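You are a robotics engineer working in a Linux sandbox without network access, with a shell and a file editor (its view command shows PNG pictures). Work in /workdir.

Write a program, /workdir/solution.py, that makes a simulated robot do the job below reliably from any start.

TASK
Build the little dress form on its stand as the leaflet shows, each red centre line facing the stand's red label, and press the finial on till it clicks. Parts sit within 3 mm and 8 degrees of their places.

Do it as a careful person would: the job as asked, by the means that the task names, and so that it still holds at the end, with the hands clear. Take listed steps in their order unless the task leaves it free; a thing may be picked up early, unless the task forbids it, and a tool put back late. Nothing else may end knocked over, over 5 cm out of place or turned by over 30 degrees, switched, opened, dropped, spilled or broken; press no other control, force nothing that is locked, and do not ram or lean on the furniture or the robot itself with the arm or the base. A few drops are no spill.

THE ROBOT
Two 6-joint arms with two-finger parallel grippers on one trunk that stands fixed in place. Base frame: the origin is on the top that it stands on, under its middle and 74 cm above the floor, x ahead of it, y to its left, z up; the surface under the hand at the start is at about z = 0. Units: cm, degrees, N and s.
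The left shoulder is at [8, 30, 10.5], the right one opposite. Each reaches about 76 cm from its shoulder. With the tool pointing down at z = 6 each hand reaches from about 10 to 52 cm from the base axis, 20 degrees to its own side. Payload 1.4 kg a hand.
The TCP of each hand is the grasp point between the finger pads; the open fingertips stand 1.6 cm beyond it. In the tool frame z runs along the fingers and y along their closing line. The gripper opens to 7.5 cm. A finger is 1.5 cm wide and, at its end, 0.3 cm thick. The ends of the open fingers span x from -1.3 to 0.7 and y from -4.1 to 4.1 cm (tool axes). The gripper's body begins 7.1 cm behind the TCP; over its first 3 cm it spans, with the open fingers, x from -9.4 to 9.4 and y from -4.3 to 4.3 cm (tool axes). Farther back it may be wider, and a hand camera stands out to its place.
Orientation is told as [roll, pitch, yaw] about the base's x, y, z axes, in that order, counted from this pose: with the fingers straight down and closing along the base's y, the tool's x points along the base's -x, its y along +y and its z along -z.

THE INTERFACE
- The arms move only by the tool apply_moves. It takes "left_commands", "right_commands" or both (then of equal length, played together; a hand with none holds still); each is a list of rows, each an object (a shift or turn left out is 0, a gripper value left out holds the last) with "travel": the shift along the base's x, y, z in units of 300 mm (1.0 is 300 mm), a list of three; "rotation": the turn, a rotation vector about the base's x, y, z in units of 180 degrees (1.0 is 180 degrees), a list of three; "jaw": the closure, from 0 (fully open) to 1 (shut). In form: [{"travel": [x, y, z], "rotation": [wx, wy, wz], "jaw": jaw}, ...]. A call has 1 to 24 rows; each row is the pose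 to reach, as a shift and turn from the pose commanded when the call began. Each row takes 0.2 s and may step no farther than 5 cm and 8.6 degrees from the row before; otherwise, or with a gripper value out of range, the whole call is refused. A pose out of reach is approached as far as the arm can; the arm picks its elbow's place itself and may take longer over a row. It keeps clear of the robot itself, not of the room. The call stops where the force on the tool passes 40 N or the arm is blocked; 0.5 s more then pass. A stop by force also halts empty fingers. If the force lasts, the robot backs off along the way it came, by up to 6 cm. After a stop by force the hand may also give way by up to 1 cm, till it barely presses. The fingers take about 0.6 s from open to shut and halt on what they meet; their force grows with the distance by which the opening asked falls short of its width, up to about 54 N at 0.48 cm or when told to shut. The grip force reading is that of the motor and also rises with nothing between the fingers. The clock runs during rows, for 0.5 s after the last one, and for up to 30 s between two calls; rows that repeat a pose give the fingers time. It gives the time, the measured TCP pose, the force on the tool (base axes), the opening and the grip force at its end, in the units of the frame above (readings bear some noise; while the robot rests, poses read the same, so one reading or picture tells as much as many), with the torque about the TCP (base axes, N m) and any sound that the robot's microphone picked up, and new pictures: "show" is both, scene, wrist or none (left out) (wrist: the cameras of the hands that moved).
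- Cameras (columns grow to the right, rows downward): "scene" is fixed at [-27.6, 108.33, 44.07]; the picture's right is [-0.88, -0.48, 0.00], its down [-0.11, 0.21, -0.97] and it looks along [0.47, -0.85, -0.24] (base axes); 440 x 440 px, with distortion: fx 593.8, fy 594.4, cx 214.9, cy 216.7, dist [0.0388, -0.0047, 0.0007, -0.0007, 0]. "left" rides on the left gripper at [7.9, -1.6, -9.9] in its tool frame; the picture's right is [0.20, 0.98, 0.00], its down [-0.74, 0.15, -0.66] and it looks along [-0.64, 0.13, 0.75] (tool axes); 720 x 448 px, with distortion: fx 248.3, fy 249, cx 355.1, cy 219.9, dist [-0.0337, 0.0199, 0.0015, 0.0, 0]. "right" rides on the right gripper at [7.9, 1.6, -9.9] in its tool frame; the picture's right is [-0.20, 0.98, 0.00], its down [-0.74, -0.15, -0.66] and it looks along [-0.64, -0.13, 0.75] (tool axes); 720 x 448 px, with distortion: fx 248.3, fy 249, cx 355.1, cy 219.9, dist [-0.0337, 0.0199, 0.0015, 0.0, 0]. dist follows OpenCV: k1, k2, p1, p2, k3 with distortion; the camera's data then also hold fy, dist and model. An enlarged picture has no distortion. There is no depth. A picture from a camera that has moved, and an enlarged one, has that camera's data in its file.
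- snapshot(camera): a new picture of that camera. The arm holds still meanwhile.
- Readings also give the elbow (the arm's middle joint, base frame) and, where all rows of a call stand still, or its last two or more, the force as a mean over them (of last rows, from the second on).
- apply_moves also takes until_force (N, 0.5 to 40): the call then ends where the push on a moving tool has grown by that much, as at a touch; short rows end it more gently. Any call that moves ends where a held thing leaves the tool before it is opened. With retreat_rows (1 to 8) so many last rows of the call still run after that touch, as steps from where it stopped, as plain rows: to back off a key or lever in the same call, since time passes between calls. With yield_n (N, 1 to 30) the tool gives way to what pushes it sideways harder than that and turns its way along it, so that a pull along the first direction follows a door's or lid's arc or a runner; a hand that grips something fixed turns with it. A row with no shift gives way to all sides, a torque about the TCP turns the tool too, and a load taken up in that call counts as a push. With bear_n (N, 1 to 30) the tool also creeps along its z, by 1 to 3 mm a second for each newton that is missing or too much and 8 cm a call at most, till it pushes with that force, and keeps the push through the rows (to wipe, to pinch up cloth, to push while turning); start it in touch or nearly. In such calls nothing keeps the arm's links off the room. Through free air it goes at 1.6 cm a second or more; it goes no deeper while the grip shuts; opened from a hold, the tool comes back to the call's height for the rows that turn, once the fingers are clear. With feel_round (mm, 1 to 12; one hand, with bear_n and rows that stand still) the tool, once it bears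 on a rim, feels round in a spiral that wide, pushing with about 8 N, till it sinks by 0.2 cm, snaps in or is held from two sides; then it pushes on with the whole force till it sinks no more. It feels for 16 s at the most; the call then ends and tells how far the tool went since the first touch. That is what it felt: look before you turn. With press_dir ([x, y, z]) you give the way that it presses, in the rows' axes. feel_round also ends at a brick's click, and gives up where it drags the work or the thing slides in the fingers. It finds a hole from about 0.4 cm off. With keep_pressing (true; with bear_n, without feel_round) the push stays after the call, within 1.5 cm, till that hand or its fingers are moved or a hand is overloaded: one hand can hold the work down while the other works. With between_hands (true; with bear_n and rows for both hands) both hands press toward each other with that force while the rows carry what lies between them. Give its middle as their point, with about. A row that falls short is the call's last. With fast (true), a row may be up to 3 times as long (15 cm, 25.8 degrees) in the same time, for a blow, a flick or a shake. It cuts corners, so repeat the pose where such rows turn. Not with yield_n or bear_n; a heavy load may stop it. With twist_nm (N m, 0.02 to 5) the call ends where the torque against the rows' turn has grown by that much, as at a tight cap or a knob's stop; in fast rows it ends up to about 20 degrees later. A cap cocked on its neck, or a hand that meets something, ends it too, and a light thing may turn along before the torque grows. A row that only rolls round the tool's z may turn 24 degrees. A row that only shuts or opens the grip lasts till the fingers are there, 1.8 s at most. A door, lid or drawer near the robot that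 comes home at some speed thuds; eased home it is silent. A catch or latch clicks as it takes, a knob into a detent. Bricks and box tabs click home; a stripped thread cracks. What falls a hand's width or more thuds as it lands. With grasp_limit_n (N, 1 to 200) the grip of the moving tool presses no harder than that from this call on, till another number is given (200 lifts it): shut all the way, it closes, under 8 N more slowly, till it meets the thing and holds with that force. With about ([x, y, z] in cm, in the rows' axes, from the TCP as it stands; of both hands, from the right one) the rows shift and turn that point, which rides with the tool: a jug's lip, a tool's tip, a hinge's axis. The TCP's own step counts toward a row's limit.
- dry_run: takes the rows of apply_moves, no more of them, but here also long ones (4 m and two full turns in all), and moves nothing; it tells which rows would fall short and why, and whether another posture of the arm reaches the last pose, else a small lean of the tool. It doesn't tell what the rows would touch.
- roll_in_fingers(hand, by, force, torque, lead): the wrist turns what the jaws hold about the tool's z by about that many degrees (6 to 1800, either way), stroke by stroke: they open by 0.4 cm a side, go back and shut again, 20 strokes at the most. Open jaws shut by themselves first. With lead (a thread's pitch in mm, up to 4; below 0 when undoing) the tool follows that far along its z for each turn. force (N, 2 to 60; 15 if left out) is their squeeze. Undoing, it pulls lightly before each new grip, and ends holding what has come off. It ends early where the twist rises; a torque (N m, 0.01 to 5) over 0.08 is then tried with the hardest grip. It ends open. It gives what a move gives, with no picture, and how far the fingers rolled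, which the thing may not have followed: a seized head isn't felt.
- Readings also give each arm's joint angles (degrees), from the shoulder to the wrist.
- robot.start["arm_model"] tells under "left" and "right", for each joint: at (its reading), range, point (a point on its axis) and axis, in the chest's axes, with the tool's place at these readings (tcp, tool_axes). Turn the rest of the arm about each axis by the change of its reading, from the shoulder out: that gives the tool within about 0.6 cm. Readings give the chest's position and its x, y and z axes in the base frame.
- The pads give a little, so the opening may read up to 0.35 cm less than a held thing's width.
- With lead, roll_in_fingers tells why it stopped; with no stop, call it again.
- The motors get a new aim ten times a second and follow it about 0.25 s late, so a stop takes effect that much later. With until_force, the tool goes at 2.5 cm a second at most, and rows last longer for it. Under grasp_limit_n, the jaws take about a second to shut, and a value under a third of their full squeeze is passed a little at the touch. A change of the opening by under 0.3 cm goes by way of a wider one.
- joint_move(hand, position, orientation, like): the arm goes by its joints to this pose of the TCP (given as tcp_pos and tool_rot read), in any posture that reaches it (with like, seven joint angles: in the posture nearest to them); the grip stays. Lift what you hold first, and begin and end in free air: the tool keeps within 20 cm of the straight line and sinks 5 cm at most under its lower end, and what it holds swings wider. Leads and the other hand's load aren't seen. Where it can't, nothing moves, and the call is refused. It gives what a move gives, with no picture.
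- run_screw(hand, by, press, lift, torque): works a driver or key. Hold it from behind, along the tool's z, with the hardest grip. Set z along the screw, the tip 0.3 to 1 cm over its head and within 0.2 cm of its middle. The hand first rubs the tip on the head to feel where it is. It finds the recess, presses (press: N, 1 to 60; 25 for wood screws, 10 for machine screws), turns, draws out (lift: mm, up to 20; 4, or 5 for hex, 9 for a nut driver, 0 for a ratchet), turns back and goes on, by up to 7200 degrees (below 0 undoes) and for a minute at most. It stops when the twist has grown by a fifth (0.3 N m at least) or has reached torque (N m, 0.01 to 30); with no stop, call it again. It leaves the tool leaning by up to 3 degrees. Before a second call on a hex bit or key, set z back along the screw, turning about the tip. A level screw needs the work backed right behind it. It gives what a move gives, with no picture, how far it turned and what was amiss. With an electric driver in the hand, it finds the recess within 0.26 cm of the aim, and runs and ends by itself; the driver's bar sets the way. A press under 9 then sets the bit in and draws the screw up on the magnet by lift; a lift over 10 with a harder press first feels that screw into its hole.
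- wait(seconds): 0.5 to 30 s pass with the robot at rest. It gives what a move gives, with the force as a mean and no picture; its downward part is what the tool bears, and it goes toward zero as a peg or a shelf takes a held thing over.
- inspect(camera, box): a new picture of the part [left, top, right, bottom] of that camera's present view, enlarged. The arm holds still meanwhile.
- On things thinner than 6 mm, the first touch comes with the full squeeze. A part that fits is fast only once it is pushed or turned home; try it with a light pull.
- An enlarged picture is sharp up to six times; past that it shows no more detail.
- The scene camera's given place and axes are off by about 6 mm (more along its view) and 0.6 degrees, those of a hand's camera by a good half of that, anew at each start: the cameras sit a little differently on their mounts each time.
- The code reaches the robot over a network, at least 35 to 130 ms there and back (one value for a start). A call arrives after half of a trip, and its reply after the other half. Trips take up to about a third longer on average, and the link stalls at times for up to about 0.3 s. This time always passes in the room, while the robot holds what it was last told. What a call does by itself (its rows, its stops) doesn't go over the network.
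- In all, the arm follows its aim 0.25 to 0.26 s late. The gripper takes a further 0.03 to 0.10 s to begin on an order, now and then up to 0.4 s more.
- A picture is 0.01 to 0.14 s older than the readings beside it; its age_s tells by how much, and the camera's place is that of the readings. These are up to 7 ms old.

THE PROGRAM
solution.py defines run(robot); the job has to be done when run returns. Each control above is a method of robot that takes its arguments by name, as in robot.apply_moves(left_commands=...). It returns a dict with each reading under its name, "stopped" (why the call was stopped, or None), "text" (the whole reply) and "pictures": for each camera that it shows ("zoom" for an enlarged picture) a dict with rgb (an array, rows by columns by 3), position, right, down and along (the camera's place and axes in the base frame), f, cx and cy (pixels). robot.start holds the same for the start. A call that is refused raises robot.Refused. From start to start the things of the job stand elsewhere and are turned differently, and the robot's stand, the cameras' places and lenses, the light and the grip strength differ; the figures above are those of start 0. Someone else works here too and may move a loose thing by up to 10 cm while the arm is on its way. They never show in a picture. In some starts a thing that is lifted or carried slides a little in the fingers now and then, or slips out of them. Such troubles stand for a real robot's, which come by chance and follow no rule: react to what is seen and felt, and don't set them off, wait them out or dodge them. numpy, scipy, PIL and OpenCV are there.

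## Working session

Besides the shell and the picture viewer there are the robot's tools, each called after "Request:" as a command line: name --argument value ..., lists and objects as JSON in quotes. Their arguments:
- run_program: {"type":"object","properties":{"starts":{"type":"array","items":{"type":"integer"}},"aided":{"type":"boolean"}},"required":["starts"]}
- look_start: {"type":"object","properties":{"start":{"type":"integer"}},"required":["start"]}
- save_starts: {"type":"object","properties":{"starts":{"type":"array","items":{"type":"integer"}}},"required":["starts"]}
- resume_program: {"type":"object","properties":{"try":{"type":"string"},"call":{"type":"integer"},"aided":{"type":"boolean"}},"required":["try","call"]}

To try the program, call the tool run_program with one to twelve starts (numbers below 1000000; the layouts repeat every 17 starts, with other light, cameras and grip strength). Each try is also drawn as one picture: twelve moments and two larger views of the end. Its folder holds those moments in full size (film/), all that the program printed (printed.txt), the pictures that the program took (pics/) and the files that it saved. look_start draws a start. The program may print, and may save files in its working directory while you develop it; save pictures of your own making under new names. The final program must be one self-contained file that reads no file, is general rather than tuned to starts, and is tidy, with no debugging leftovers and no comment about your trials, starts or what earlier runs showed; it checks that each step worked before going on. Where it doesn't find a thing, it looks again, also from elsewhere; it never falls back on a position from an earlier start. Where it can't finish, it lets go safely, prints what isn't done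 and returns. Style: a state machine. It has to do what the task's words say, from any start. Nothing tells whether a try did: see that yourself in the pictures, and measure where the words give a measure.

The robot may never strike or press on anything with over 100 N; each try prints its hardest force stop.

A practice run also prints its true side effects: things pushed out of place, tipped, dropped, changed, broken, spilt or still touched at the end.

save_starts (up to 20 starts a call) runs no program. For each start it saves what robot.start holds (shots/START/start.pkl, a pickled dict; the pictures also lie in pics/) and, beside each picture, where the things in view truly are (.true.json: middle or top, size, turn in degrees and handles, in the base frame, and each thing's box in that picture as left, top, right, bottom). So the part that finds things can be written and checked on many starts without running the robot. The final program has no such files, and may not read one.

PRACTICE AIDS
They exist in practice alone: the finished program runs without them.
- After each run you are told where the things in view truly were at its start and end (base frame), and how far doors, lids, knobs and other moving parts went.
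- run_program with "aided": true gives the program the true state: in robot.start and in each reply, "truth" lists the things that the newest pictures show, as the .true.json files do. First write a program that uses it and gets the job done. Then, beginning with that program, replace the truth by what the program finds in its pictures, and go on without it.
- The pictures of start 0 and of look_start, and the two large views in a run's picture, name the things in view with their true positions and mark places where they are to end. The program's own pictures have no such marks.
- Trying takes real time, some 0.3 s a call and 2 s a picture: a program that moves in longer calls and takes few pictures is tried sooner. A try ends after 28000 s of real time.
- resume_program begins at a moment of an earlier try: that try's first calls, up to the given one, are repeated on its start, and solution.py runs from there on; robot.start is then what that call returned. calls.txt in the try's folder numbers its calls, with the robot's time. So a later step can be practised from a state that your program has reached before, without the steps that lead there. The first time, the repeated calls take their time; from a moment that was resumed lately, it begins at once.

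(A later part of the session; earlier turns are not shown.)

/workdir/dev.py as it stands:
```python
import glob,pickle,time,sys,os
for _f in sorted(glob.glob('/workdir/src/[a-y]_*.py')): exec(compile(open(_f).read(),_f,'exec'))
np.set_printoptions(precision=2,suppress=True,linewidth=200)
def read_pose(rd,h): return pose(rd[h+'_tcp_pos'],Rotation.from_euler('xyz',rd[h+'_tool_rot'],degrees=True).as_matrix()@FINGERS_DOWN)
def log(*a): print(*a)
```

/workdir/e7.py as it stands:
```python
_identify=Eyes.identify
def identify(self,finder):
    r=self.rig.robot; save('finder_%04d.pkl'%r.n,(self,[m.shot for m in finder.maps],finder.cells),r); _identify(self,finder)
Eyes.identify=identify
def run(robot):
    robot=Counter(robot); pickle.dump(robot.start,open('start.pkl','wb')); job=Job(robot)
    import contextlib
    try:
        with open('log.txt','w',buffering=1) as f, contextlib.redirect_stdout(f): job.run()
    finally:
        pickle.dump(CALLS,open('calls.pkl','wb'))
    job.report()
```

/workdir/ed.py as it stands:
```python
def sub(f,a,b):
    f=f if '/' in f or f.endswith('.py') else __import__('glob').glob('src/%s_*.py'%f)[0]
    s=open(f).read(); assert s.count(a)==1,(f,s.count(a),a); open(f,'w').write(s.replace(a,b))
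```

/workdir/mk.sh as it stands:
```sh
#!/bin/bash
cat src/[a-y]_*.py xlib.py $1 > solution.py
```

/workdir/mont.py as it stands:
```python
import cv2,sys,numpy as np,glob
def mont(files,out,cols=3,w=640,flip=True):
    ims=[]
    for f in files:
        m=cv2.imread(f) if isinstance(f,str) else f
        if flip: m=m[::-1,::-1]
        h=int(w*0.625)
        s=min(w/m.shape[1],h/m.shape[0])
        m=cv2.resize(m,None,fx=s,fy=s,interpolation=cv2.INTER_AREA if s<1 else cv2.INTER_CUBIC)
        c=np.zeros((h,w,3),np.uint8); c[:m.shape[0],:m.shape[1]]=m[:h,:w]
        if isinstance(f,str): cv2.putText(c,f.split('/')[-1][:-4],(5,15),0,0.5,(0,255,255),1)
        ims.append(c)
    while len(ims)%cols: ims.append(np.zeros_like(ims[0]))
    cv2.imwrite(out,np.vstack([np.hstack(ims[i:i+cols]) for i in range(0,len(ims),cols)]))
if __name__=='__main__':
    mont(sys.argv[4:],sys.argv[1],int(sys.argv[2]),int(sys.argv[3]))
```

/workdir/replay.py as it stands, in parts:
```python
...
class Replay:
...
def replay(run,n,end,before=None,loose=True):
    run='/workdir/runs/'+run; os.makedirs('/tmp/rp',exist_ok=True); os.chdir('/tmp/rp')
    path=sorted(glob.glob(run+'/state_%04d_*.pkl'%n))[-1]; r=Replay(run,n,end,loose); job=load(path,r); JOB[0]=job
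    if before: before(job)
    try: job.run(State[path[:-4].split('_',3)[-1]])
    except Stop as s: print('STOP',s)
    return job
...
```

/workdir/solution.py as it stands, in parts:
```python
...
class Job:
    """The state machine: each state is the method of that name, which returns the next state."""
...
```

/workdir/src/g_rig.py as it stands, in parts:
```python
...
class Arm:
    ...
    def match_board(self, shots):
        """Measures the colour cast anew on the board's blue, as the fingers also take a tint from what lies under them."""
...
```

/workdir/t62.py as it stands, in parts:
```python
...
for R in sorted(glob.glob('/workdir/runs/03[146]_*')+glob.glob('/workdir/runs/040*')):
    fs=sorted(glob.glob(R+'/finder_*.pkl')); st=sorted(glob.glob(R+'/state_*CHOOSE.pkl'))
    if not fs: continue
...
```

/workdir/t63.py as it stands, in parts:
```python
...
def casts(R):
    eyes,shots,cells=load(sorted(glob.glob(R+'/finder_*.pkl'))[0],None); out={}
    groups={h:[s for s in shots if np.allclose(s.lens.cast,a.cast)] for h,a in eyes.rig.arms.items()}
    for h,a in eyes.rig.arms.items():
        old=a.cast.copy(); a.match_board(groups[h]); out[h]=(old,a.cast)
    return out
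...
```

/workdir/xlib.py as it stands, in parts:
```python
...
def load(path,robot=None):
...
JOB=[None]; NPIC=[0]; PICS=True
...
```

```bash
cd /workdir && for r in 031_start1009 034_start1015 034_start1016 036_start1024 036_start1026; do echo $r; awk '/^==/{s=$2; c=$0} /refit/{if(s=="SEARCH"||s=="SURVEY") printf "%s %s %s(%s) | ", $3,$4,$2,$NF}' runs/$r/log.txt; echo; ls runs/$r/state_*SEARCH* | tr '\n' ' ' | sed 's/runs[^ ]*state_//g'; echo; done; R=runs/031_start1009; python - <<'E'
import sys; sys.path.insert(0,'/workdir')
from mont import mont
import glob
R='/workdir/runs/031_start1009'
mont([glob.glob(R+'/fit_%04d_*.jpg'%n)[0] for n in (89,108,113,128,132,196,242,283,390)],'/tmp/s9.png',3,520)
E
```

```text
031_start1009
#45 hip 0.82(0.3) | #50 bust 0.80(0.6) | #54 pole 0.78(1.1) | #58 arm 0.73(5.6) | #62 arm 0.50(2.6) | #108 arm 0.39(91.2) | #113 arm 0.40(87.1) | #128 arm 0.40(85.1) | #132 arm 0.32(88.8) | #137 arm 0.40(86.9) | #164 arm 0.22(1.5) | #168 arm 0.00(87.2) | #172 arm 0.39(76.1) | #196 arm 0.45(0.6) | #201 arm 0.08(83.8) | #218 arm 0.40(92.6) | #222 arm 0.39(101.4) | #227 arm 0.39(88.3) | #242 arm 0.43(84.8) | #247 arm 0.41(80.7) | #252 arm 0.35(95.5) | #278 arm 0.17(1.8) | #283 arm 0.41(82.1) | #309 arm 0.42(0.7) | #314 arm 0.39(78.2) | #332 arm 0.34(90.8) | #337 arm 0.37(99.0) | #354 arm 0.34(84.2) | #358 arm 0.35(93.1) | #363 arm 0.40(82.8) | #390 arm 0.51(0.5) | #573 hip 0.83(0.4) | 
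0093_SEARCH.pkl 0202_SEARCH.pkl 0315_SEARCH.pkl 0529_SEARCH.pkl 0557_SEARCH.pkl 0679_SEARCH.pkl 0946_SEARCH.pkl 
034_start1015
#45 cage 0.00(5.4) | #49 pole 0.82(1.2) | #54 arm 0.61(0.1) | #70 cage 0.00(5.4) | #82 cage 0.00(5.4) | #109 cage 0.00(6.2) | #458 bust 0.77(115.0) | #474 bust 0.78(115.1) | #490 bust 0.77(115.0) | #506 bust 0.78(115.0) | 
0082_SEARCH.pkl 0410_SEARCH.pkl 0442_SEARCH.pkl 0459_SEARCH.pkl 0475_SEARCH.pkl 0491_SEARCH.pkl 
034_start1016
#45 bust 0.78(0.4) | #418 bust 0.20(87.5) | #485 bust 0.30(86.3) | #539 bust 0.36(87.0) | #555 bust 0.26(78.7) | #609 bust 0.20(86.3) | 
0403_SEARCH.pkl 0470_SEARCH.pkl 0540_SEARCH.pkl 
036_start1024
#74 pole 0.61(91.7) | #146 pole 0.64(91.3) | #162 pole 0.64(91.5) | #205 pole 0.63(93.0) | #221 pole 0.64(92.3) | #237 pole 0.64(91.2) | #253 pole 0.63(90.7) | #269 pole 0.65(92.7) | #274 pole 0.61(86.1) | 
0059_SEARCH.pkl 0131_SEARCH.pkl 0147_SEARCH.pkl 0188_SEARCH.pkl 0206_SEARCH.pkl 0222_SEARCH.pkl 0238_SEARCH.pkl 0254_SEARCH.pkl 
036_start1026
#43 hip 0.78(0.3) | #48 bust 0.79(0.6) | #52 arm 0.74(0.2) | #56 arm 0.89(0.3) | 
0538_SEARCH.pkl 
```

View /tmp/s9.png

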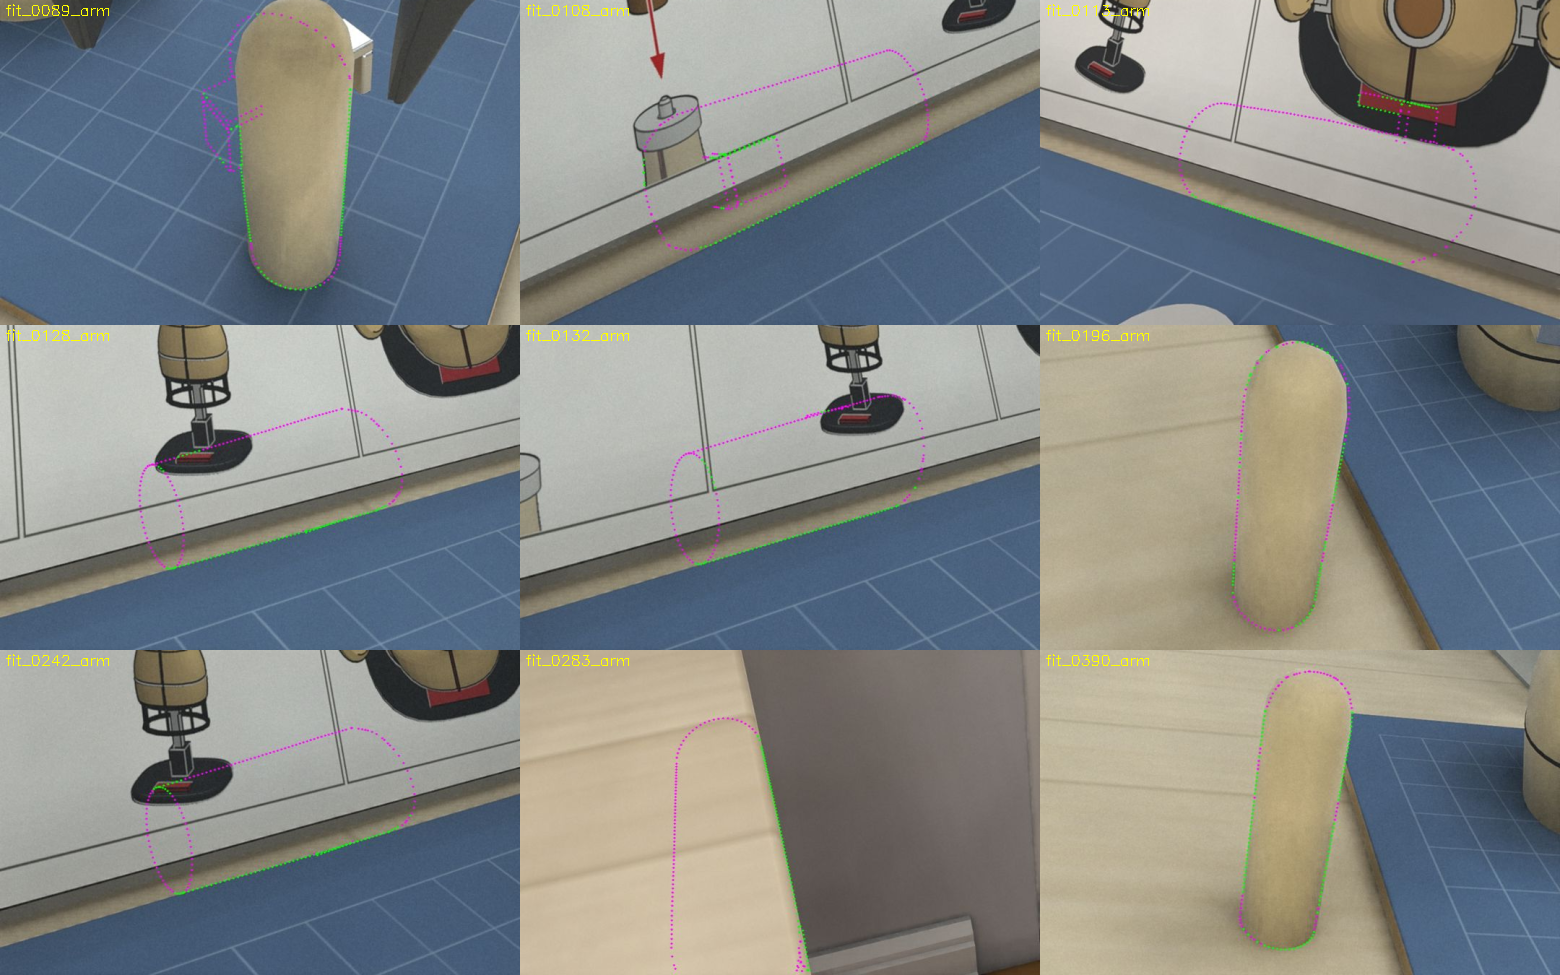

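```bash
cd /workdir && rm -rf src_bak12 && cp -r src src_bak12 && OMP_NUM_THREADS=1 timeout 200 python t25.py 2 | tail -4; ./mk.sh e7.py
```

```text
   plate 4 left grip yaw 0 tilt 45 w 3.0 FINAL [31.6   8.   28.08] yaw -45.0 lean 0.0 21.7
   finial 4 left grip yaw -165 tilt 45 w 2.2 FINAL [31.6   8.   28.88] yaw 120.0 lean 0.0 23.8
The form is built and the finial has clicked.
   legs 13 clock 441 calls 286 cpu 26
```

Request:
run_program --starts '[1039,1043,1044,1045,1046,1047,1048,1049]'

```text
start 1039: the program ran to its end; ended at 335 s after 198 calls; force stops 0; side effects: none; picture: runs/041_start1039/film.png
truly, at the start (base frame, cm): square form pole middle [45.6, 21.0, 5.4], turned -90.0 degrees; skirt cage middle [48.2, 13.8, 2.1], turned -98.0 degrees; hip section middle [47.1, -24.3, 4.0], turned 159.0 degrees; waist section middle [44.9, 39.6, 2.8], turned -89.0 degrees; bust section middle [19.9, 35.7, 4.8], turned 70.0 degrees; form arm middle [47.2, 2.0, 4.2], turned -167.0 degrees; form arm middle [52.0, 30.0, 4.2], turned -52.0 degrees; neck plate middle [32.3, -24.0, 1.0], turned -48.0 degrees; wooden finial middle [40.7, 9.8, 2.1], turned -11.0 degrees; blue project board middle [35.6, 8.0, 1.4], turned -90.0 degrees; small form stand middle [31.6, 8.0, 2.6], turned -90.0 degrees
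truly, at the end (base frame, cm): square form pole middle [45.6, 21.0, 5.4], turned -90.0 degrees; skirt cage middle [48.2, 13.8, 2.1], turned -98.0 degrees; hip section middle [47.1, -24.3, 4.0], turned 159.0 degrees; waist section middle [44.9, 39.6, 2.8], turned -89.0 degrees; bust section middle [19.9, 35.7, 4.8], turned 70.0 degrees; neck section middle [24.1, -18.8, 2.5], turned -120.0 degrees; form arm middle [47.2, 2.0, 4.2], turned -167.0 degrees; form arm middle [52.0, 30.0, 4.2], turned -52.0 degrees; neck plate middle [32.3, -24.0, 1.0], turned -48.0 degrees; wooden finial middle [40.7, 9.8, 2.1], turned -11.0 degrees
Not done: pole, cage, hip, waist, bust, first arm, second arm, neck, plate, finial not in place (OpenCV(4.12.0) /io/opencv/modules/imgproc/src/filter.simd.hpp:3096: error: (-213:The function/feature is not implemented) Unsupported combination of buffer format (=22), and destination format (=21) in function 'getLinearColumnFilter'
).

start 1043: the program ran to its end; ended at 346 s after 200 calls; force stops 0; side effects: none; picture: runs/041_start1043/film.png
truly, at the start (base frame, cm): square form pole middle [45.6, 21.0, 5.4], turned -90.0 degrees; skirt cage middle [19.0, 5.2, 2.1], turned 89.0 degrees; hip section middle [30.3, -21.3, 4.0], turned -88.0 degrees; waist section middle [33.9, 30.6, 2.8], turned -122.0 degrees; bust section middle [48.3, 32.0, 4.8], turned -27.0 degrees; neck section middle [30.3, 18.0, 2.5], turned -70.0 degrees; form arm middle [39.0, 13.5, 4.2], turned 87.0 degrees; form arm middle [42.0, 45.4, 3.6], turned -176.0 degrees; neck plate middle [49.6, -6.2, 1.0], turned 99.0 degrees; blue project board middle [35.6, 8.0, 1.4], turned -90.0 degrees; small form stand middle [31.6, 8.0, 2.6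], turned -90.0 degrees; dress form leaflet middle [65.4, 8.0, 13.3], turned -90.0 degrees
truly, at the end (base frame, cm): skirt cage middle [19.0, 5.2, 2.1], turned 89.0 degrees; hip section middle [30.3, -21.3, 4.0], turned -88.0 degrees; waist section middle [33.9, 30.6, 2.8], turned -122.0 degrees; bust section middle [48.3, 32.0, 4.8], turned -27.0 degrees; neck section middle [30.3, 18.0, 2.5], turned -70.0 degrees; form arm middle [39.0, 13.5, 4.2], turned 87.0 degrees; form arm middle [42.0, 45.4, 3.6], turned -176.0 degrees; neck plate middle [49.6, -6.2, 1.0], turned 99.0 degrees; wooden finial middle [22.5, -22.9, 2.1], turned 162.0 degrees
Not done: pole, cage, hip, waist, bust, first arm, second arm, neck, plate, finial not in place (OpenCV(4.12.0) /io/opencv/modules/imgproc/src/filter.simd.hpp:3096: error: (-213:The function/feature is not implemented) Unsupported combination of buffer format (=22), and destination format (=21) in function 'getLinearColumnFilter'
).

start 1044: the program ran to its end; ended at 346 s after 195 calls; force stops 0; side effects: none; picture: runs/041_start1044/film.png
truly, at the start (base frame, cm): square form pole middle [45.6, 16.0, 5.4], turned -90.0 degrees; skirt cage middle [23.5, 39.4, 1.8], turned -162.0 degrees; hip section middle [41.2, -19.6, 4.0], turned -93.0 degrees; waist section middle [6.8, 16.1, 2.2], turned -145.0 degrees; bust section middle [35.4, 19.1, 4.8], turned -165.0 degrees; neck section middle [39.3, 9.1, 2.5], turned -96.0 degrees; form arm middle [26.5, -13.8, 4.2], turned -170.0 degrees; form arm middle [22.0, 24.7, 4.2], turned -25.0 degrees; neck plate middle [20.3, -6.1, 1.0], turned 83.0 degrees; wooden finial middle [22.1, 5.8, 2.1], turned -173.0 degrees; blue project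 board middle [35.6, 3.0, 1.4], turned -90.0 degrees; small form stand middle [31.6, 3.0, 2.6], turned -90.0 degrees; dress form leaflet middle [65.4, 3.0, 13.3], turned -90.0 degrees
truly, at the end (base frame, cm): square form pole middle [45.6, 16.0, 5.4], turned -90.0 degrees; skirt cage middle [23.5, 39.4, 1.8], turned -162.0 degrees; hip section middle [41.2, -19.6, 4.0], turned -93.0 degrees; waist section middle [6.8, 16.1, 2.2], turned -145.0 degrees; bust section middle [35.4, 19.1, 4.8], turned -165.0 degrees; neck section middle [39.3, 9.1, 2.5], turned -96.0 degrees; form arm middle [26.5, -13.8, 4.2], turned -170.0 degrees; form arm middle [22.0, 24.7, 4.2], turned -25.0 degrees; neck plate middle [20.3, -6.1, 1.0], turned 83.0 degrees; wooden finial middle [22.1, 5.8, 2.1], turned -173.0 degrees
Not done: pole, cage, hip, waist, bust, first arm, second arm, neck, plate, finial not in place (OpenCV(4.12.0) /io/opencv/modules/imgproc/src/filter.simd.hpp:3096: error: (-213:The function/feature is not implemented) Unsupported combination of buffer format (=22), and destination format (=21) in function 'getLinearColumnFilter'
).

start 1045: the program ran to its end; ended at 388 s after 204 calls; force stops 0; side effects: none; picture: runs/041_start1045/film.png
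truly, at the start (base frame, cm): square form pole middle [45.6, 16.0, 5.4], turned -90.0 degrees; skirt cage middle [13.9, -2.1, 1.8], turned 121.0 degrees; hip section middle [47.3, -31.9, 3.9], turned -67.0 degrees; waist section middle [1.9, 16.7, 2.2], turned 14.0 degrees; bust section middle [27.6, 21.1, 4.8], turned -137.0 degrees; neck section middle [40.9, 8.1, 2.5], turned -23.0 degrees; form arm middle [51.8, -17.9, 4.2], turned -68.0 degrees; form arm middle [35.0, 36.2, 4.2], turned 37.0 degrees; wooden finial middle [51.4, -9.9, 2.1], turned 96.0 degrees; blue project board middle [35.6, 3.0, 1.4], turned -90.0 degrees; small form stand middle [31.6, 3.0, 2.6], turned -90.0 degrees; dress form leaflet middle [65.4, 3.0, 13.3], turned -90.0 degrees
truly, at the end (base frame, cm): square form pole middle [45.6, 16.0, 5.4], turned -90.0 degrees; skirt cage middle [13.9, -2.1, 1.8], turned 121.0 degrees; hip section middle [47.3, -31.9, 3.9], turned -67.0 degrees; waist section middle [1.9, 16.7, 2.2], turned 14.0 degrees; bust section middle [27.6, 21.1, 4.8], turned -137.0 degrees; neck section middle [40.9, 8.1, 2.5], turned -23.0 degrees; form arm middle [51.8, -17.9, 4.2], turned -68.0 degrees; form arm middle [35.0, 36.2, 4.2], turned 37.0 degrees; wooden finial middle [51.4, -9.9, 2.1], turned 96.0 degrees
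Not done: pole, cage, hip, waist, bust, first arm, second arm, neck, plate, finial not in place (OpenCV(4.12.0) /io/opencv/modules/imgproc/src/filter.simd.hpp:3096: error: (-213:The function/feature is not implemented) Unsupported combination of buffer format (=22), and destination format (=21) in function 'getLinearColumnFilter'
).

start 1046: the program ran to its end; ended at 325 s after 190 calls; force stops 0; side effects: none; picture: runs/041_start1046/film.png
truly, at the start (base frame, cm): square form pole middle [45.6, 11.0, 5.4], turned -90.0 degrees; skirt cage middle [17.5, 29.2, 2.1], turned 166.0 degrees; hip section middle [47.5, -28.4, 4.0], turned 127.0 degrees; waist section middle [20.2, -0.3, 2.8], turned -35.0 degrees; bust section middle [47.3, 30.9, 4.8], turned -161.0 degrees; neck section middle [35.7, -23.2, 2.5], turned -115.0 degrees; form arm middle [39.8, -15.4, 4.2], turned -154.0 degrees; form arm middle [42.7, 1.5, 4.2], turned -40.0 degrees; neck plate middle [17.1, -16.7, 1.0], turned -162.0 degrees; wooden finial middle [30.9, 6.9, 2.1], turned -55.0 degrees; blue project board middle [35.6, -2.0, 1.4], turned -90.0 degrees; small form stand middle [31.6, -2.0, 2.6], turned -90.0 degrees; dress form leaflet middle [65.5, 1.1, 13.3], turned -90.0 degrees
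truly, at the end (base frame, cm): square form pole middle [45.6, 11.0, 5.4], turned -90.0 degrees; skirt cage middle [17.5, 29.2, 2.1], turned 166.0 degrees; hip section middle [47.5, -28.4, 4.0], turned 127.0 degrees; waist section middle [20.2, -0.3, 2.8], turned -35.0 degrees; bust section middle [47.3, 30.9, 4.8], turned -161.0 degrees; neck section middle [35.7, -23.2, 2.5], turned -115.0 degrees; form arm middle [39.8, -15.4, 4.2], turned -154.0 degrees; form arm middle [42.7, 1.5, 4.2], turned -40.0 degrees; neck plate middle [17.1, -16.7, 1.0], turned -162.0 degrees; wooden finial middle [30.9, 6.9, 2.1], turned -55.0 degrees
Not done: pole, cage, hip, waist, bust, first arm, second arm, neck, plate, finial not in place (OpenCV(4.12.0) /io/opencv/modules/imgproc/src/filter.simd.hpp:3096: error: (-213:The function/feature is not implemented) Unsupported combination of buffer format (=22), and destination format (=21) in function 'getLinearColumnFilter'
).

start 1047: the program ran to its end; ended at 331 s after 194 calls; force stops 0; side effects: none; picture: runs/041_start1047/film.png
truly, at the start (base frame, cm): square form pole middle [45.6, 11.0, 5.4], turned -90.0 degrees; skirt cage middle [25.1, -14.2, 2.1], turned -45.0 degrees; hip section middle [20.9, -1.7, 4.0], turned -172.0 degrees; waist section middle [37.9, 33.0, 2.7], turned -76.0 degrees; bust section middle [50.2, 31.1, 4.8], turned -131.0 degrees; neck section middle [41.0, 12.6, 2.5], turned -26.0 degrees; form arm middle [22.3, -23.9, 4.2], turned 112.0 degrees; form arm middle [33.8, 36.9, 1.3], turned 177.0 degrees; neck plate middle [40.4, -9.7, 1.0], turned -152.0 degrees; wooden finial middle [42.2, -1.2, 2.1], turned -160.0 degrees; blue project board middle [35.6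, -2.0, 1.4], turned -90.0 degrees; small form stand middle [31.6, -2.0, 2.6], turned -90.0 degrees; dress form leaflet middle [65.4, -2.0, 13.3], turned -90.0 degrees
truly, at the end (base frame, cm): square form pole middle [45.6, 11.0, 5.4], turned -90.0 degrees; skirt cage middle [25.1, -14.2, 2.1], turned -45.0 degrees; hip section middle [20.9, -1.7, 4.0], turned -172.0 degrees; waist section middle [37.9, 33.0, 2.7], turned -76.0 degrees; bust section middle [50.2, 31.1, 4.8], turned -131.0 degrees; neck section middle [41.0, 12.6, 2.5], turned -26.0 degrees; form arm middle [22.3, -23.9, 4.2], turned 112.0 degrees; form arm middle [33.8, 36.9, 1.3], turned 177.0 degrees; neck plate middle [40.4, -9.7, 1.0], turned -152.0 degrees; wooden finial middle [42.2, -1.2, 2.1], turned -160.0 degrees
Not done: pole, cage, hip, waist, bust, first arm, second arm, neck, plate, finial not in place (OpenCV(4.12.0) /io/opencv/modules/imgproc/src/filter.simd.hpp:3096: error: (-213:The function/feature is not implemented) Unsupported combination of buffer format (=22), and destination format (=21) in function 'getLinearColumnFilter'
).

start 1048: the program ran to its end; ended at 366 s after 201 calls; force stops 0; side effects: none; picture: runs/041_start1048/film.png
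truly, at the start (base frame, cm): square form pole middle [45.6, 21.0, 5.4], turned -90.0 degrees; skirt cage middle [38.9, 33.4, 2.1], turned 25.0 degrees; hip section middle [47.7, -12.4, 4.0], turned 121.0 degrees; waist section middle [33.4, 24.4, 2.8], turned -11.0 degrees; bust section middle [46.5, 12.5, 4.8], turned -77.0 degrees; neck section middle [15.6, -1.7, 2.3], turned -124.0 degrees; form arm middle [49.1, 1.0, 4.2], turned 103.0 degrees; form arm middle [17.8, 6.2, 4.2], turned 32.0 degrees; neck plate middle [35.4, -12.2, 1.0], turned -13.0 degrees; wooden finial middle [38.5, 17.3, 2.1], turned 35.0 degrees; blue project board middle [35.6, 8.0, 1.4], turned -90.0 degrees; small form stand middle [31.6, 8.0, 2.6], turned -90.0 degrees; dress form leaflet middle [65.9, 9.2, 13.3], turned -89.0 degrees
truly, at the end (base frame, cm): skirt cage middle [38.9, 33.4, 2.1], turned 25.0 degrees; hip section middle [47.7, -12.4, 4.0], turned 121.0 degrees; waist section middle [33.4, 24.4, 2.8], turned -11.0 degrees; neck section middle [15.6, -1.7, 2.3], turned -124.0 degrees; form arm middle [49.1, 1.0, 4.2], turned 103.0 degrees; form arm middle [17.8, 6.2, 4.2], turned 32.0 degrees; neck plate middle [35.4, -12.2, 1.0], turned -13.0 degrees; wooden finial middle [38.5, 17.3, 2.1], turned 35.0 degrees
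Not done: pole, cage, hip, waist, bust, first arm, second arm, neck, plate, finial not in place (OpenCV(4.12.0) /io/opencv/modules/imgproc/src/filter.simd.hpp:3096: error: (-213:The function/feature is not implemented) Unsupported combination of buffer format (=22), and destination format (=21) in function 'getLinearColumnFilter'
).

start 1049: the program ran to its end; ended at 401 s after 209 calls; force stops 0; side effects: none; picture: runs/041_start1049/film.png
truly, at the start (base frame, cm): square form pole middle [45.6, 1.0, 5.4], turned -90.0 degrees; skirt cage middle [14.2, 20.2, 1.8], turned 150.0 degrees; hip section middle [32.5, -48.1, 3.8], turned 8.0 degrees; waist section middle [29.7, 22.8, 2.7], turned -85.0 degrees; bust section middle [47.5, 15.2, 4.8], turned -85.0 degrees; neck section middle [43.1, -13.2, 2.5], turned 157.0 degrees; form arm middle [7.1, -13.6, 3.6], turned 81.0 degrees; form arm middle [16.8, 12.3, 4.2], turned -91.0 degrees; neck plate middle [46.9, -42.4, 1.0], turned 65.0 degrees; wooden finial middle [7.8, -4.5, 1.5], turned -55.0 degrees; blue project board middle [35.6, -12.0, 1.4], turned -90.0 degrees; small form stand middle [31.6, -12.0, 2.6], turned -90.0 degrees; dress form leaflet middle [65.4, -12.0, 13.3], turned -90.0 degrees
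truly, at the end (base frame, cm): square form pole middle [45.6, 1.0, 5.4], turned -90.0 degrees; skirt cage middle [14.2, 20.2, 1.8], turned 150.0 degrees; hip section middle [32.5, -48.1, 3.8], turned 8.0 degrees; waist section middle [29.7, 22.8, 2.7], turned -85.0 degrees; bust section middle [47.5, 15.2, 4.8], turned -85.0 degrees; neck section middle [43.1, -13.2, 2.5], turned 157.0 degrees; form arm middle [7.1, -13.6, 3.6], turned 81.0 degrees; form arm middle [16.8, 12.3, 4.2], turned -91.0 degrees; neck plate middle [46.9, -42.4, 1.0], turned 65.0 degrees; wooden finial middle [7.8, -4.5, 1.5], turned -55.0 degrees; blue denim shorts middle [16.7, 77.0, 0.5], its own corners (two of the hem, then the upper outer ends) [[40.5, 108.6, 1.3], [40.4, 45.4, 0.8], [-7.4, 57.2, 0.8], [-7.4, 96.5, 1.7]], the middle of its top edge [-7.5, 77.0, 0.4], 100% lying open; small form stand middle [31.6, -12.0, 2.6], turned -90.0 degrees; blue project board middle [35.6, -12.0, 1.4], turned -90.0 degrees
Not done: pole, cage, hip, waist, bust, first arm, second arm, neck, plate, finial not in place (OpenCV(4.12.0) /io/opencv/modules/imgproc/src/filter.simd.hpp:3096: error: (-213:The function/feature is not implemented) Unsupported combination of buffer format (=22), and destination format (=21) in function 'getLinearColumnFilter'
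).
```

```bash
cd /workdir && cp solution_v1.py solution.py && python - <<'E'
import sys; sys.path.insert(0,'.')
from ed import sub
sub('b',"BOARD_BLUE = np.array([-0.21, -0.005, 0.215])","BOARD_BLUE = np.array([-0.21, -0.005, 0.215], 'f4')")
E
cat > t65.py <<'E'
# replay a recorded run from its very start
exec(open('/workdir/replay.py').read().split("if __name__")[0])
PICS=False
run='/workdir/runs/'+sys.argv[1]; os.makedirs('/tmp/rp',exist_ok=True); os.chdir('/tmp/rp')
r=Replay(run,0,int(sys.argv[2]),True); job=Job(r); JOB[0]=job
try: job.run()
except Stop as s: print('STOP',s)
print({h:(a.cast,a.cast.dtype) for h,a in job.rig.arms.items()})
E
(OMP_NUM_THREADS=1 timeout 400 python t65.py 040_start1039 345 > /tmp/a.txt 2>&1 &); OMP_NUM_THREADS=1 timeout 400 python t65.py 036_start1022 700 > /tmp/b.txt 2>&1; sleep 3; cut -c1-170 /tmp/a.txt | head -70; echo ....; tail -12 /tmp/a.txt | cut -c1-170; echo; grep -c . /tmp/b.txt; grep -i "trouble\|error" /tmp/b.txt | head; tail -8 /tmp/b.txt | cut -c1-170
```

```text
== SURVEY None call 0 clock 0.0 real 0 cpu 0
      find stand UPRIGHT [0.6  0.24 0.27]
   found stand stand [31.85  8.51  0.67] yaw -90.9 lean 0.8 TRUE d[0.03 0.01 0.04] yaw -90 tilt 0 (own yaw -90)
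      find holder UPRIGHT [0.68 0.68 0.17]
   found holder holder [46.   21.38  0.65] yaw -0.5 lean 0.8
      find hip UPRIGHT [0.53 0.43 0.14]
   found hip hip [ 47.19 -23.81   0.59] yaw 158.2 lean 0.8 TRUE d[ 0.09  0.02 -0.01] yaw 159 tilt 0 (own yaw 159)
      find bust UPRIGHT [0.52 0.38 0.12]
   found bust bust [20.01 36.45  0.59] yaw 69.4 lean 0.5 TRUE d[ 0.   -0.04 -0.01] yaw 70 tilt 0 (own yaw 70)
      find waist UPRIGHT [0.57 0.16 0.57]
   found waist waist [45.49 39.99  0.61] yaw -89.9 lean 0.4 TRUE d[-0.01  0.01  0.  ] yaw -89 tilt 0 (own yaw -89)
      find cage UPRIGHT [0.56 0.26 0.27]
   found cage cage [48.48 14.14  0.64] yaw 81.5 lean 0.4 TRUE d[-0.03  0.01  0.04] yaw -98 tilt 0 (own yaw 82)
      find pole UPRIGHT [0.49 0.49 0.3  0.49]
      find arm UPRIGHT [0.71 0.54 0.44]
   found first arm arm [47.13  2.32  0.65] yaw -141.9 lean 1.0 TRUE d[-0.02  0.11  0.06] yaw -167 tilt 0 (own yaw -141)
      find arm UPRIGHT [0.45 0.35 0.28]
      find neck UPRIGHT [0.69 0.64 0.23]
   found neck neck [ 24.1  -18.16   0.57] yaw -117.8 lean 0.3
      find finial UPRIGHT [0.85 0.41 0.01]
   found finial finial [40.97 10.24  0.69] yaw -0.1 lean 0.2 TRUE d[-0.01  0.02  0.1 ] yaw -11 tilt 0 (own yaw 1)
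      find plate UPRIGHT [0.74 0.36 0.39]
   found plate plate [ 32.26 -23.45   0.56] yaw -0.5 lean 0.4 TRUE d[ 0.03  0.05 -0.04] yaw -48 tilt 0 (own yaw 0)
      find pole ANY_WAY_UP [0.49 0.49 0.3  0.49 0.4  0.29 0.3  0.43 0.35 0.36]
TROUBLE Trouble('the right arm was held up on its way (None)')
== RECOVER None call 41 clock 95.1 real 23 cpu 23
== CHOOSE None call 42 clock 96.2 real 23 cpu 23
== SEARCH None call 42 clock 96.2 real 23 cpu 23
TROUBLE Trouble('the right arm was held up on its way (None)')
== RECOVER None call 42 clock 96.2 real 23 cpu 23
STOP diverged at 43: wait vs snapshot
{'left': (array([ 0.02,  0.  , -0.02], dtype=float32), dtype('float32')), 'right': (array([ 0.02,  0.  , -0.03], dtype=float32), dtype('float32'))}
....
   found finial finial [40.97 10.24  0.69] yaw -0.1 lean 0.2 TRUE d[-0.01  0.02  0.1 ] yaw -11 tilt 0 (own yaw 1)
      find plate UPRIGHT [0.74 0.36 0.39]
   found plate plate [ 32.26 -23.45   0.56] yaw -0.5 lean 0.4 TRUE d[ 0.03  0.05 -0.04] yaw -48 tilt 0 (own yaw 0)
      find pole ANY_WAY_UP [0.49 0.49 0.3  0.49 0.4  0.29 0.3  0.43 0.35 0.36]
TROUBLE Trouble('the right arm was held up on its way (None)')
== RECOVER None call 41 clock 95.1 real 23 cpu 23
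== CHOOSE None call 42 clock 96.2 real 23 cpu 23
== SEARCH None call 42 clock 96.2 real 23 cpu 23
TROUBLE Trouble('the right arm was held up on its way (None)')
== RECOVER None call 42 clock 96.2 real 23 cpu 23
STOP diverged at 43: wait vs snapshot
{'left': (array([ 0.02,  0.  , -0.02], dtype=float32), dtype('float32')), 'right': (array([ 0.02,  0.  , -0.03], dtype=float32), dtype('float32'))}

33
TROUBLE Trouble('the right arm was held up on its way (None)')
TROUBLE Trouble('the right arm was held up on its way (None)')
TROUBLE Trouble('the right arm was held up on its way (None)')
== RECOVER None call 41 clock 102.7 real 24 cpu 24
== CHOOSE None call 42 clock 103.8 real 24 cpu 24
== SEARCH None call 42 clock 103.8 real 24 cpu 24
TROUBLE Trouble('the right arm was held up on its way (None)')
== RECOVER None call 42 clock 103.8 real 24 cpu 24
STOP diverged at 43: wait vs snapshot
{'left': (array([-0.  , -0.01,  0.01], dtype=float32), dtype('float32')), 'right': (array([ 0.02, -0.01, -0.01], dtype=float32), dtype('float32'))}
```

```bash
cd /workdir && cat > t66.py <<'E'
exec(open('/workdir/replay.py').read().split("if __name__")[0])
PICS=False
R='/workdir/runs/'+sys.argv[1]
eyes,shots,cells=load(sorted(glob.glob(R+'/finder_*.pkl'))[0],None)
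groups={h:[s for s in shots if np.allclose(s.lens.cast,a.cast)] for h,a in eyes.rig.arms.items()}
for h,a in eyes.rig.arms.items(): a.match_board(groups[h])
def before(job):
    for h,a in job.rig.arms.items(): a.cast=eyes.rig.arms[h].cast
for f in sorted(glob.glob(R+'/state_*CHOOSE.pkl'))[int(sys.argv[2]):int(sys.argv[3])]:
    n=int(f.split('state_')[1][:4]); replay(sys.argv[1],n,n+52,before)
E
(OMP_NUM_THREADS=1 timeout 300 python t66.py 040_start1039 1 7 > /tmp/a.txt 2>&1 &); OMP_NUM_THREADS=1 timeout 300 python t66.py 036_start1022 5 12 > /tmp/b.txt 2>&1; sleep 1; grep -h "refit\|TROUBLE\|Error\|check" /tmp/a.txt | cut -c1-140; echo; grep -h "refit\|TROUBLE\|Error\|check" /tmp/b.txt | cut -c1-120
```

```text
      refit 0.80 #95 pole [45.93 21.37  0.59] yaw 89.1 lean 0.4 TRUE d[-0.01  0.01 -0.01] yaw -90 tilt 0 (own yaw 90)
      refit 0.76 #112 pole [31.95  8.66  6.67] yaw 89.1 lean 0.4 TRUE d[-0.07  0.08 -0.03] yaw -90 tilt 1 (own yaw 90)
      refit 0.78 #119 pole [31.87  8.51  4.84] yaw 88.9 lean 0.5 TRUE d[-0.06  0.05  0.04] yaw -90 tilt 0 (own yaw 90)
      refit 0.79 #128 pole [31.82  8.56  3.72] yaw 89.8 lean 0.1 TRUE d[-0.02  0.06  0.02] yaw -89 tilt 0 (own yaw 90)
      refit 0.79 #134 pole [31.82  8.47  2.  ] yaw 89.4 lean 0.7 TRUE d[0.04 0.01 0.  ] yaw -89 tilt 1 (own yaw 90)
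      refit 0.82 #140 pole [31.85  8.57  2.01] yaw -89.4 lean 0.2 TRUE d[0.01 0.07 0.01] yaw -89 tilt 0 (own yaw -89)
   check pole [ 0.02 -0.02  1.06] pole [31.85  8.57  2.01] yaw -89.4 lean 0.2 TRUE d[0.01 0.07 0.01] yaw -89 tilt 0 (own yaw -89)
      refit 0.80 #146 cage [48.56 14.13  0.6 ] yaw 81.5 lean 0.3 TRUE d[ 0.04 -0.01  0.  ] yaw -98 tilt 0 (own yaw 82)
      refit 0.68 #163 cage [31.87  8.56 13.53] yaw 90.6 lean 0.9 TRUE d[-0.05  0.06  0.03] yaw -89 tilt 1 (own yaw 91)
      refit 0.69 #170 cage [31.8   8.55  9.79] yaw 89.6 lean 0.1 TRUE d[-0.05  0.04 -0.01] yaw -90 tilt 1 (own yaw 90)
      refit 0.69 #175 cage [31.89  8.51  9.07] yaw 89.5 lean 0.2 TRUE d[0.04 0.   0.07] yaw -90 tilt 1 (own yaw 90)
      refit 0.74 #181 cage [31.92  8.48  6.63] yaw 89.6 lean 0.9 TRUE d[-0.05  0.07  0.03] yaw -90 tilt 1 (own yaw 90)
      refit 0.73 #188 cage [31.92  8.52  6.63] yaw -90.4 lean 0.3 TRUE d[0.07 0.11 0.03] yaw -90 tilt 0 (own yaw -90)
   check cage [0.04 0.03 0.63] cage [31.92  8.52  6.63] yaw -90.4 lean 0.3 TRUE d[0.07 0.11 0.03] yaw -90 tilt 0 (own yaw -90)
      refit 0.79 #194 hip [ 47.16 -23.75   0.59] yaw 159.2 lean 0.1 TRUE d[ 0.08  0.04 -0.01] yaw 160 tilt 0 (own yaw 160)
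      refit 0.83 #214 hip [32.36  8.3  15.42] yaw -90.7 lean 1.2 TRUE d[ 0.04 -0.03  0.01] yaw -90 tilt 1 (own yaw -90)
      refit 0.84 #221 hip [31.86  8.51 12.28] yaw -90.6 lean 0.2 TRUE d[ 0.08 -0.11  0.08] yaw -90 tilt 0 (own yaw -90)
      refit 0.82 #226 hip [31.93  8.41 11.19] yaw -91.6 lean 0.1 TRUE d[ 0.05 -0.09 -0.01] yaw -91 tilt 0 (own yaw -91)
      refit 0.80 #232 hip [32.    8.4   9.58] yaw -91.3 lean 0.4 TRUE d[ 0.09 -0.1  -0.02] yaw -91 tilt 0 (own yaw -91)
      refit 0.83 #238 hip [32.02  8.4   9.56] yaw -91.2 lean 0.1 TRUE d[ 0.14 -0.11 -0.04] yaw -91 tilt 0 (own yaw -91)
   check hip [0.15 0.03 0.26] hip [32.02  8.4   9.56] yaw -91.2 lean 0.1 TRUE d[ 0.14 -0.11 -0.04] yaw -91 tilt 0 (own yaw -91)
      refit 0.86 #245 waist [45.49 40.01  0.61] yaw -89.7 lean 0.1 TRUE d[-0.    0.03  0.01] yaw -89 tilt 0 (own yaw -89)
      refit 0.83 #261 waist [32.11  8.69 18.85] yaw -90.7 lean 0.6 TRUE d[ 0.02 -0.04 -0.06] yaw -90 tilt 1 (own yaw -90)
      refit 0.87 #269 waist [31.89  8.39 16.49] yaw -91.3 lean 0.2 TRUE d[ 0.01  0.09 -0.01] yaw -91 tilt 0 (own yaw -91)
      refit 0.88 #275 waist [31.98  8.57 15.66] yaw -91.4 lean 0.2 TRUE d[ 0.01  0.06 -0.04] yaw -91 tilt 0 (own yaw -91)
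      refit 0.84 #281 waist [32.02  8.6  15.14] yaw -91.3 lean 0.5 TRUE d[ 0.04  0.11 -0.06] yaw -91 tilt 1 (own yaw -91)
      refit 0.80 #287 waist [31.96  8.54 15.13] yaw -91.4 lean 0.1 TRUE d[-0.02  0.03 -0.07] yaw -91 tilt 0 (own yaw -91)
   check waist [ 0.03 -0.02  0.1 ] waist [31.96  8.54 15.13] yaw -91.4 lean 0.1 TRUE d[-0.02  0.03 -0.07] yaw -91 tilt 0 (own yaw -91)
      refit 0.86 #293 bust [20.04 36.45  0.57] yaw 69.5 lean 0.1 TRUE d[ 0.01 -0.03 -0.02] yaw 70 tilt 0 (own yaw 70)
      refit 0.86 #312 bust [31.9   8.87 23.7 ] yaw -91.1 lean 1.6 TRUE d[-0.03  0.06  0.02] yaw -90 tilt 1 (own yaw -91)
      refit 0.86 #318 bust [31.96  8.4  19.7 ] yaw -92.2 lean 0.1 TRUE d[-0.02  0.01  0.01] yaw -91 tilt 0 (own yaw -92)
      refit 0.87 #324 bust [31.92  8.43 19.08] yaw -92.3 lean 0.2 TRUE d[-0.03  0.04 -0.01] yaw -91 tilt 0 (own yaw -92)
      refit 0.80 #330 bust [31.98  8.46 18.38] yaw -92.3 lean 0.2 TRUE d[-0.08  0.07 -0.01] yaw -91 tilt 0 (own yaw -92)
      refit 0.82 #336 bust [31.91  8.47 18.39] yaw -92.4 lean 0.2 TRUE d[ 0.03  0.07 -0.01] yaw -91 tilt 0 (own yaw -92)
   check bust [ 0.03 -0.    0.37] bust [31.91  8.47 18.39] yaw -92.4 lean 0.2 TRUE d[ 0.03  0.07 -0.01] yaw -91 tilt 0 (own yaw -92)
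      refit 0.92 #342 arm [47.13  2.28  0.62] yaw -169.8 lean 0.4 TRUE d[ 0.04 -0.01  0.02] yaw -167 tilt 0 (own yaw -169)
TROUBLE Trouble('the fingers missed the first arm')
TROUBLE Trouble('the left arm was held up on its way (None)')

      refit 0.87 #283 bust [19.98 36.45  0.58] yaw 69.5 lean 0.2
      refit 0.86 #303 bust [31.88  8.83 23.67] yaw -90.8 lean 0.7
      refit 0.86 #311 bust [31.93  8.55 19.88] yaw -91.5 lean 0.3
      refit 0.86 #316 bust [31.78  8.59 19.09] yaw -91.8 lean 0.4
      refit 0.80 #322 bust [31.87  8.54 18.38] yaw -91.9 lean 0.2
      refit 0.81 #328 bust [31.81  8.51 18.38] yaw -92.0 lean 0.2
   check bust [ 0.   -0.02  0.24] bust [31.81  8.51 18.38] yaw -92.0 lean 0.2
      refit 0.90 #335 arm [47.13  2.32  0.57] yaw -167.9 lean 0.3
      refit 0.82 #354 arm [31.93  1.95 21.25] yaw -91.9 lean 1.3
      refit 0.76 #361 arm [31.64  2.3  19.25] yaw -90.5 lean 0.1
      refit 0.76 #370 arm [31.93  2.32 18.26] yaw -91.2 lean 0.5
      refit 0.72 #376 arm [31.91  2.18 17.75] yaw -91.6 lean 0.2
      refit 0.97 #389 arm [52.59 30.04  0.58] yaw -53.2 lean 0.1
TROUBLE Trouble('the fingers missed the second arm')
TROUBLE Trouble('the left arm was held up on its way (None)')
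      refit 0.98 #413 arm [26.9  38.69  0.64] yaw 140.2 lean 0.1
TROUBLE Trouble('the fingers missed the second arm')
TROUBLE Trouble('the left arm was held up on its way (None)')
      refit 0.91 #457 neck [ 24.12 -18.22   0.59] yaw -119.9 lean 0.2
      refit 0.84 #477 neck [31.76  8.43 29.38] yaw -91.0 lean 0.9
      refit 0.81 #485 neck [31.89  8.7  27.12] yaw -91.4 lean 0.1
      refit 0.83 #490 neck [31.9   8.65 26.23] yaw -91.6 lean 0.1
      refit 0.70 #496 neck [31.91  8.59 25.58] yaw -91.6 lean 0.6
      refit 0.69 #502 neck [31.87  8.66 25.55] yaw -91.7 lean 0.4
   check neck [ 0.02 -0.01  0.64] neck [31.87  8.66 25.55] yaw -91.7 lean 0.4
      refit 0.82 #508 plate [ 32.29 -23.49   0.58] yaw -7.4 lean 0.2
      refit 0.73 #527 plate [31.66  8.49 31.91] yaw -1.3 lean 0.8
      refit 0.76 #534 plate [31.95  8.67 29.81] yaw -1.3 lean 0.1
      refit 0.74 #539 plate [31.84  8.53 28.76] yaw -1.4 lean 0.5
      refit 0.79 #545 plate [31.86  8.58 27.99] yaw -1.3 lean 0.4
      refit 0.75 #551 plate [31.86  8.6  27.96] yaw -91.9 lean 0.2
   check plate [0.04 0.01 0.03] plate [31.86  8.6  27.96] yaw -91.9 lean 0.2
      refit 0.95 #558 finial [37.02 33.55  0.62] yaw 20.0 lean 0.1
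      refit 0.90 #575 finial [31.97  8.77 31.52] yaw -16.5 lean 0.4
      refit 0.90 #583 finial [31.91  8.56 29.69] yaw -16.5 lean 0.5
      refit 0.90 #587 finial [31.85  8.55 29.  ] yaw -16.6 lean 0.2
      refit 0.89 #598 finial [31.9   8.63 28.76] yaw -91.7 lean 0.1
   check finial [0.   0.03 0.07] finial [31.9   8.63 28.76] yaw -91.7 lean 0.1
      refit 0.88 #603 arm [31.69  2.73 17.71] yaw -92.0 lean 3.9
   check first arm [0.13 0.07 4.03] arm [31.69  2.73 17.71] yaw -92.0 lean 3.9
```

```bash
cd /workdir && rm -rf src_bak12 && cp -r src src_bak12 && ./mk.sh e7.py
```

```text
(no output)
```

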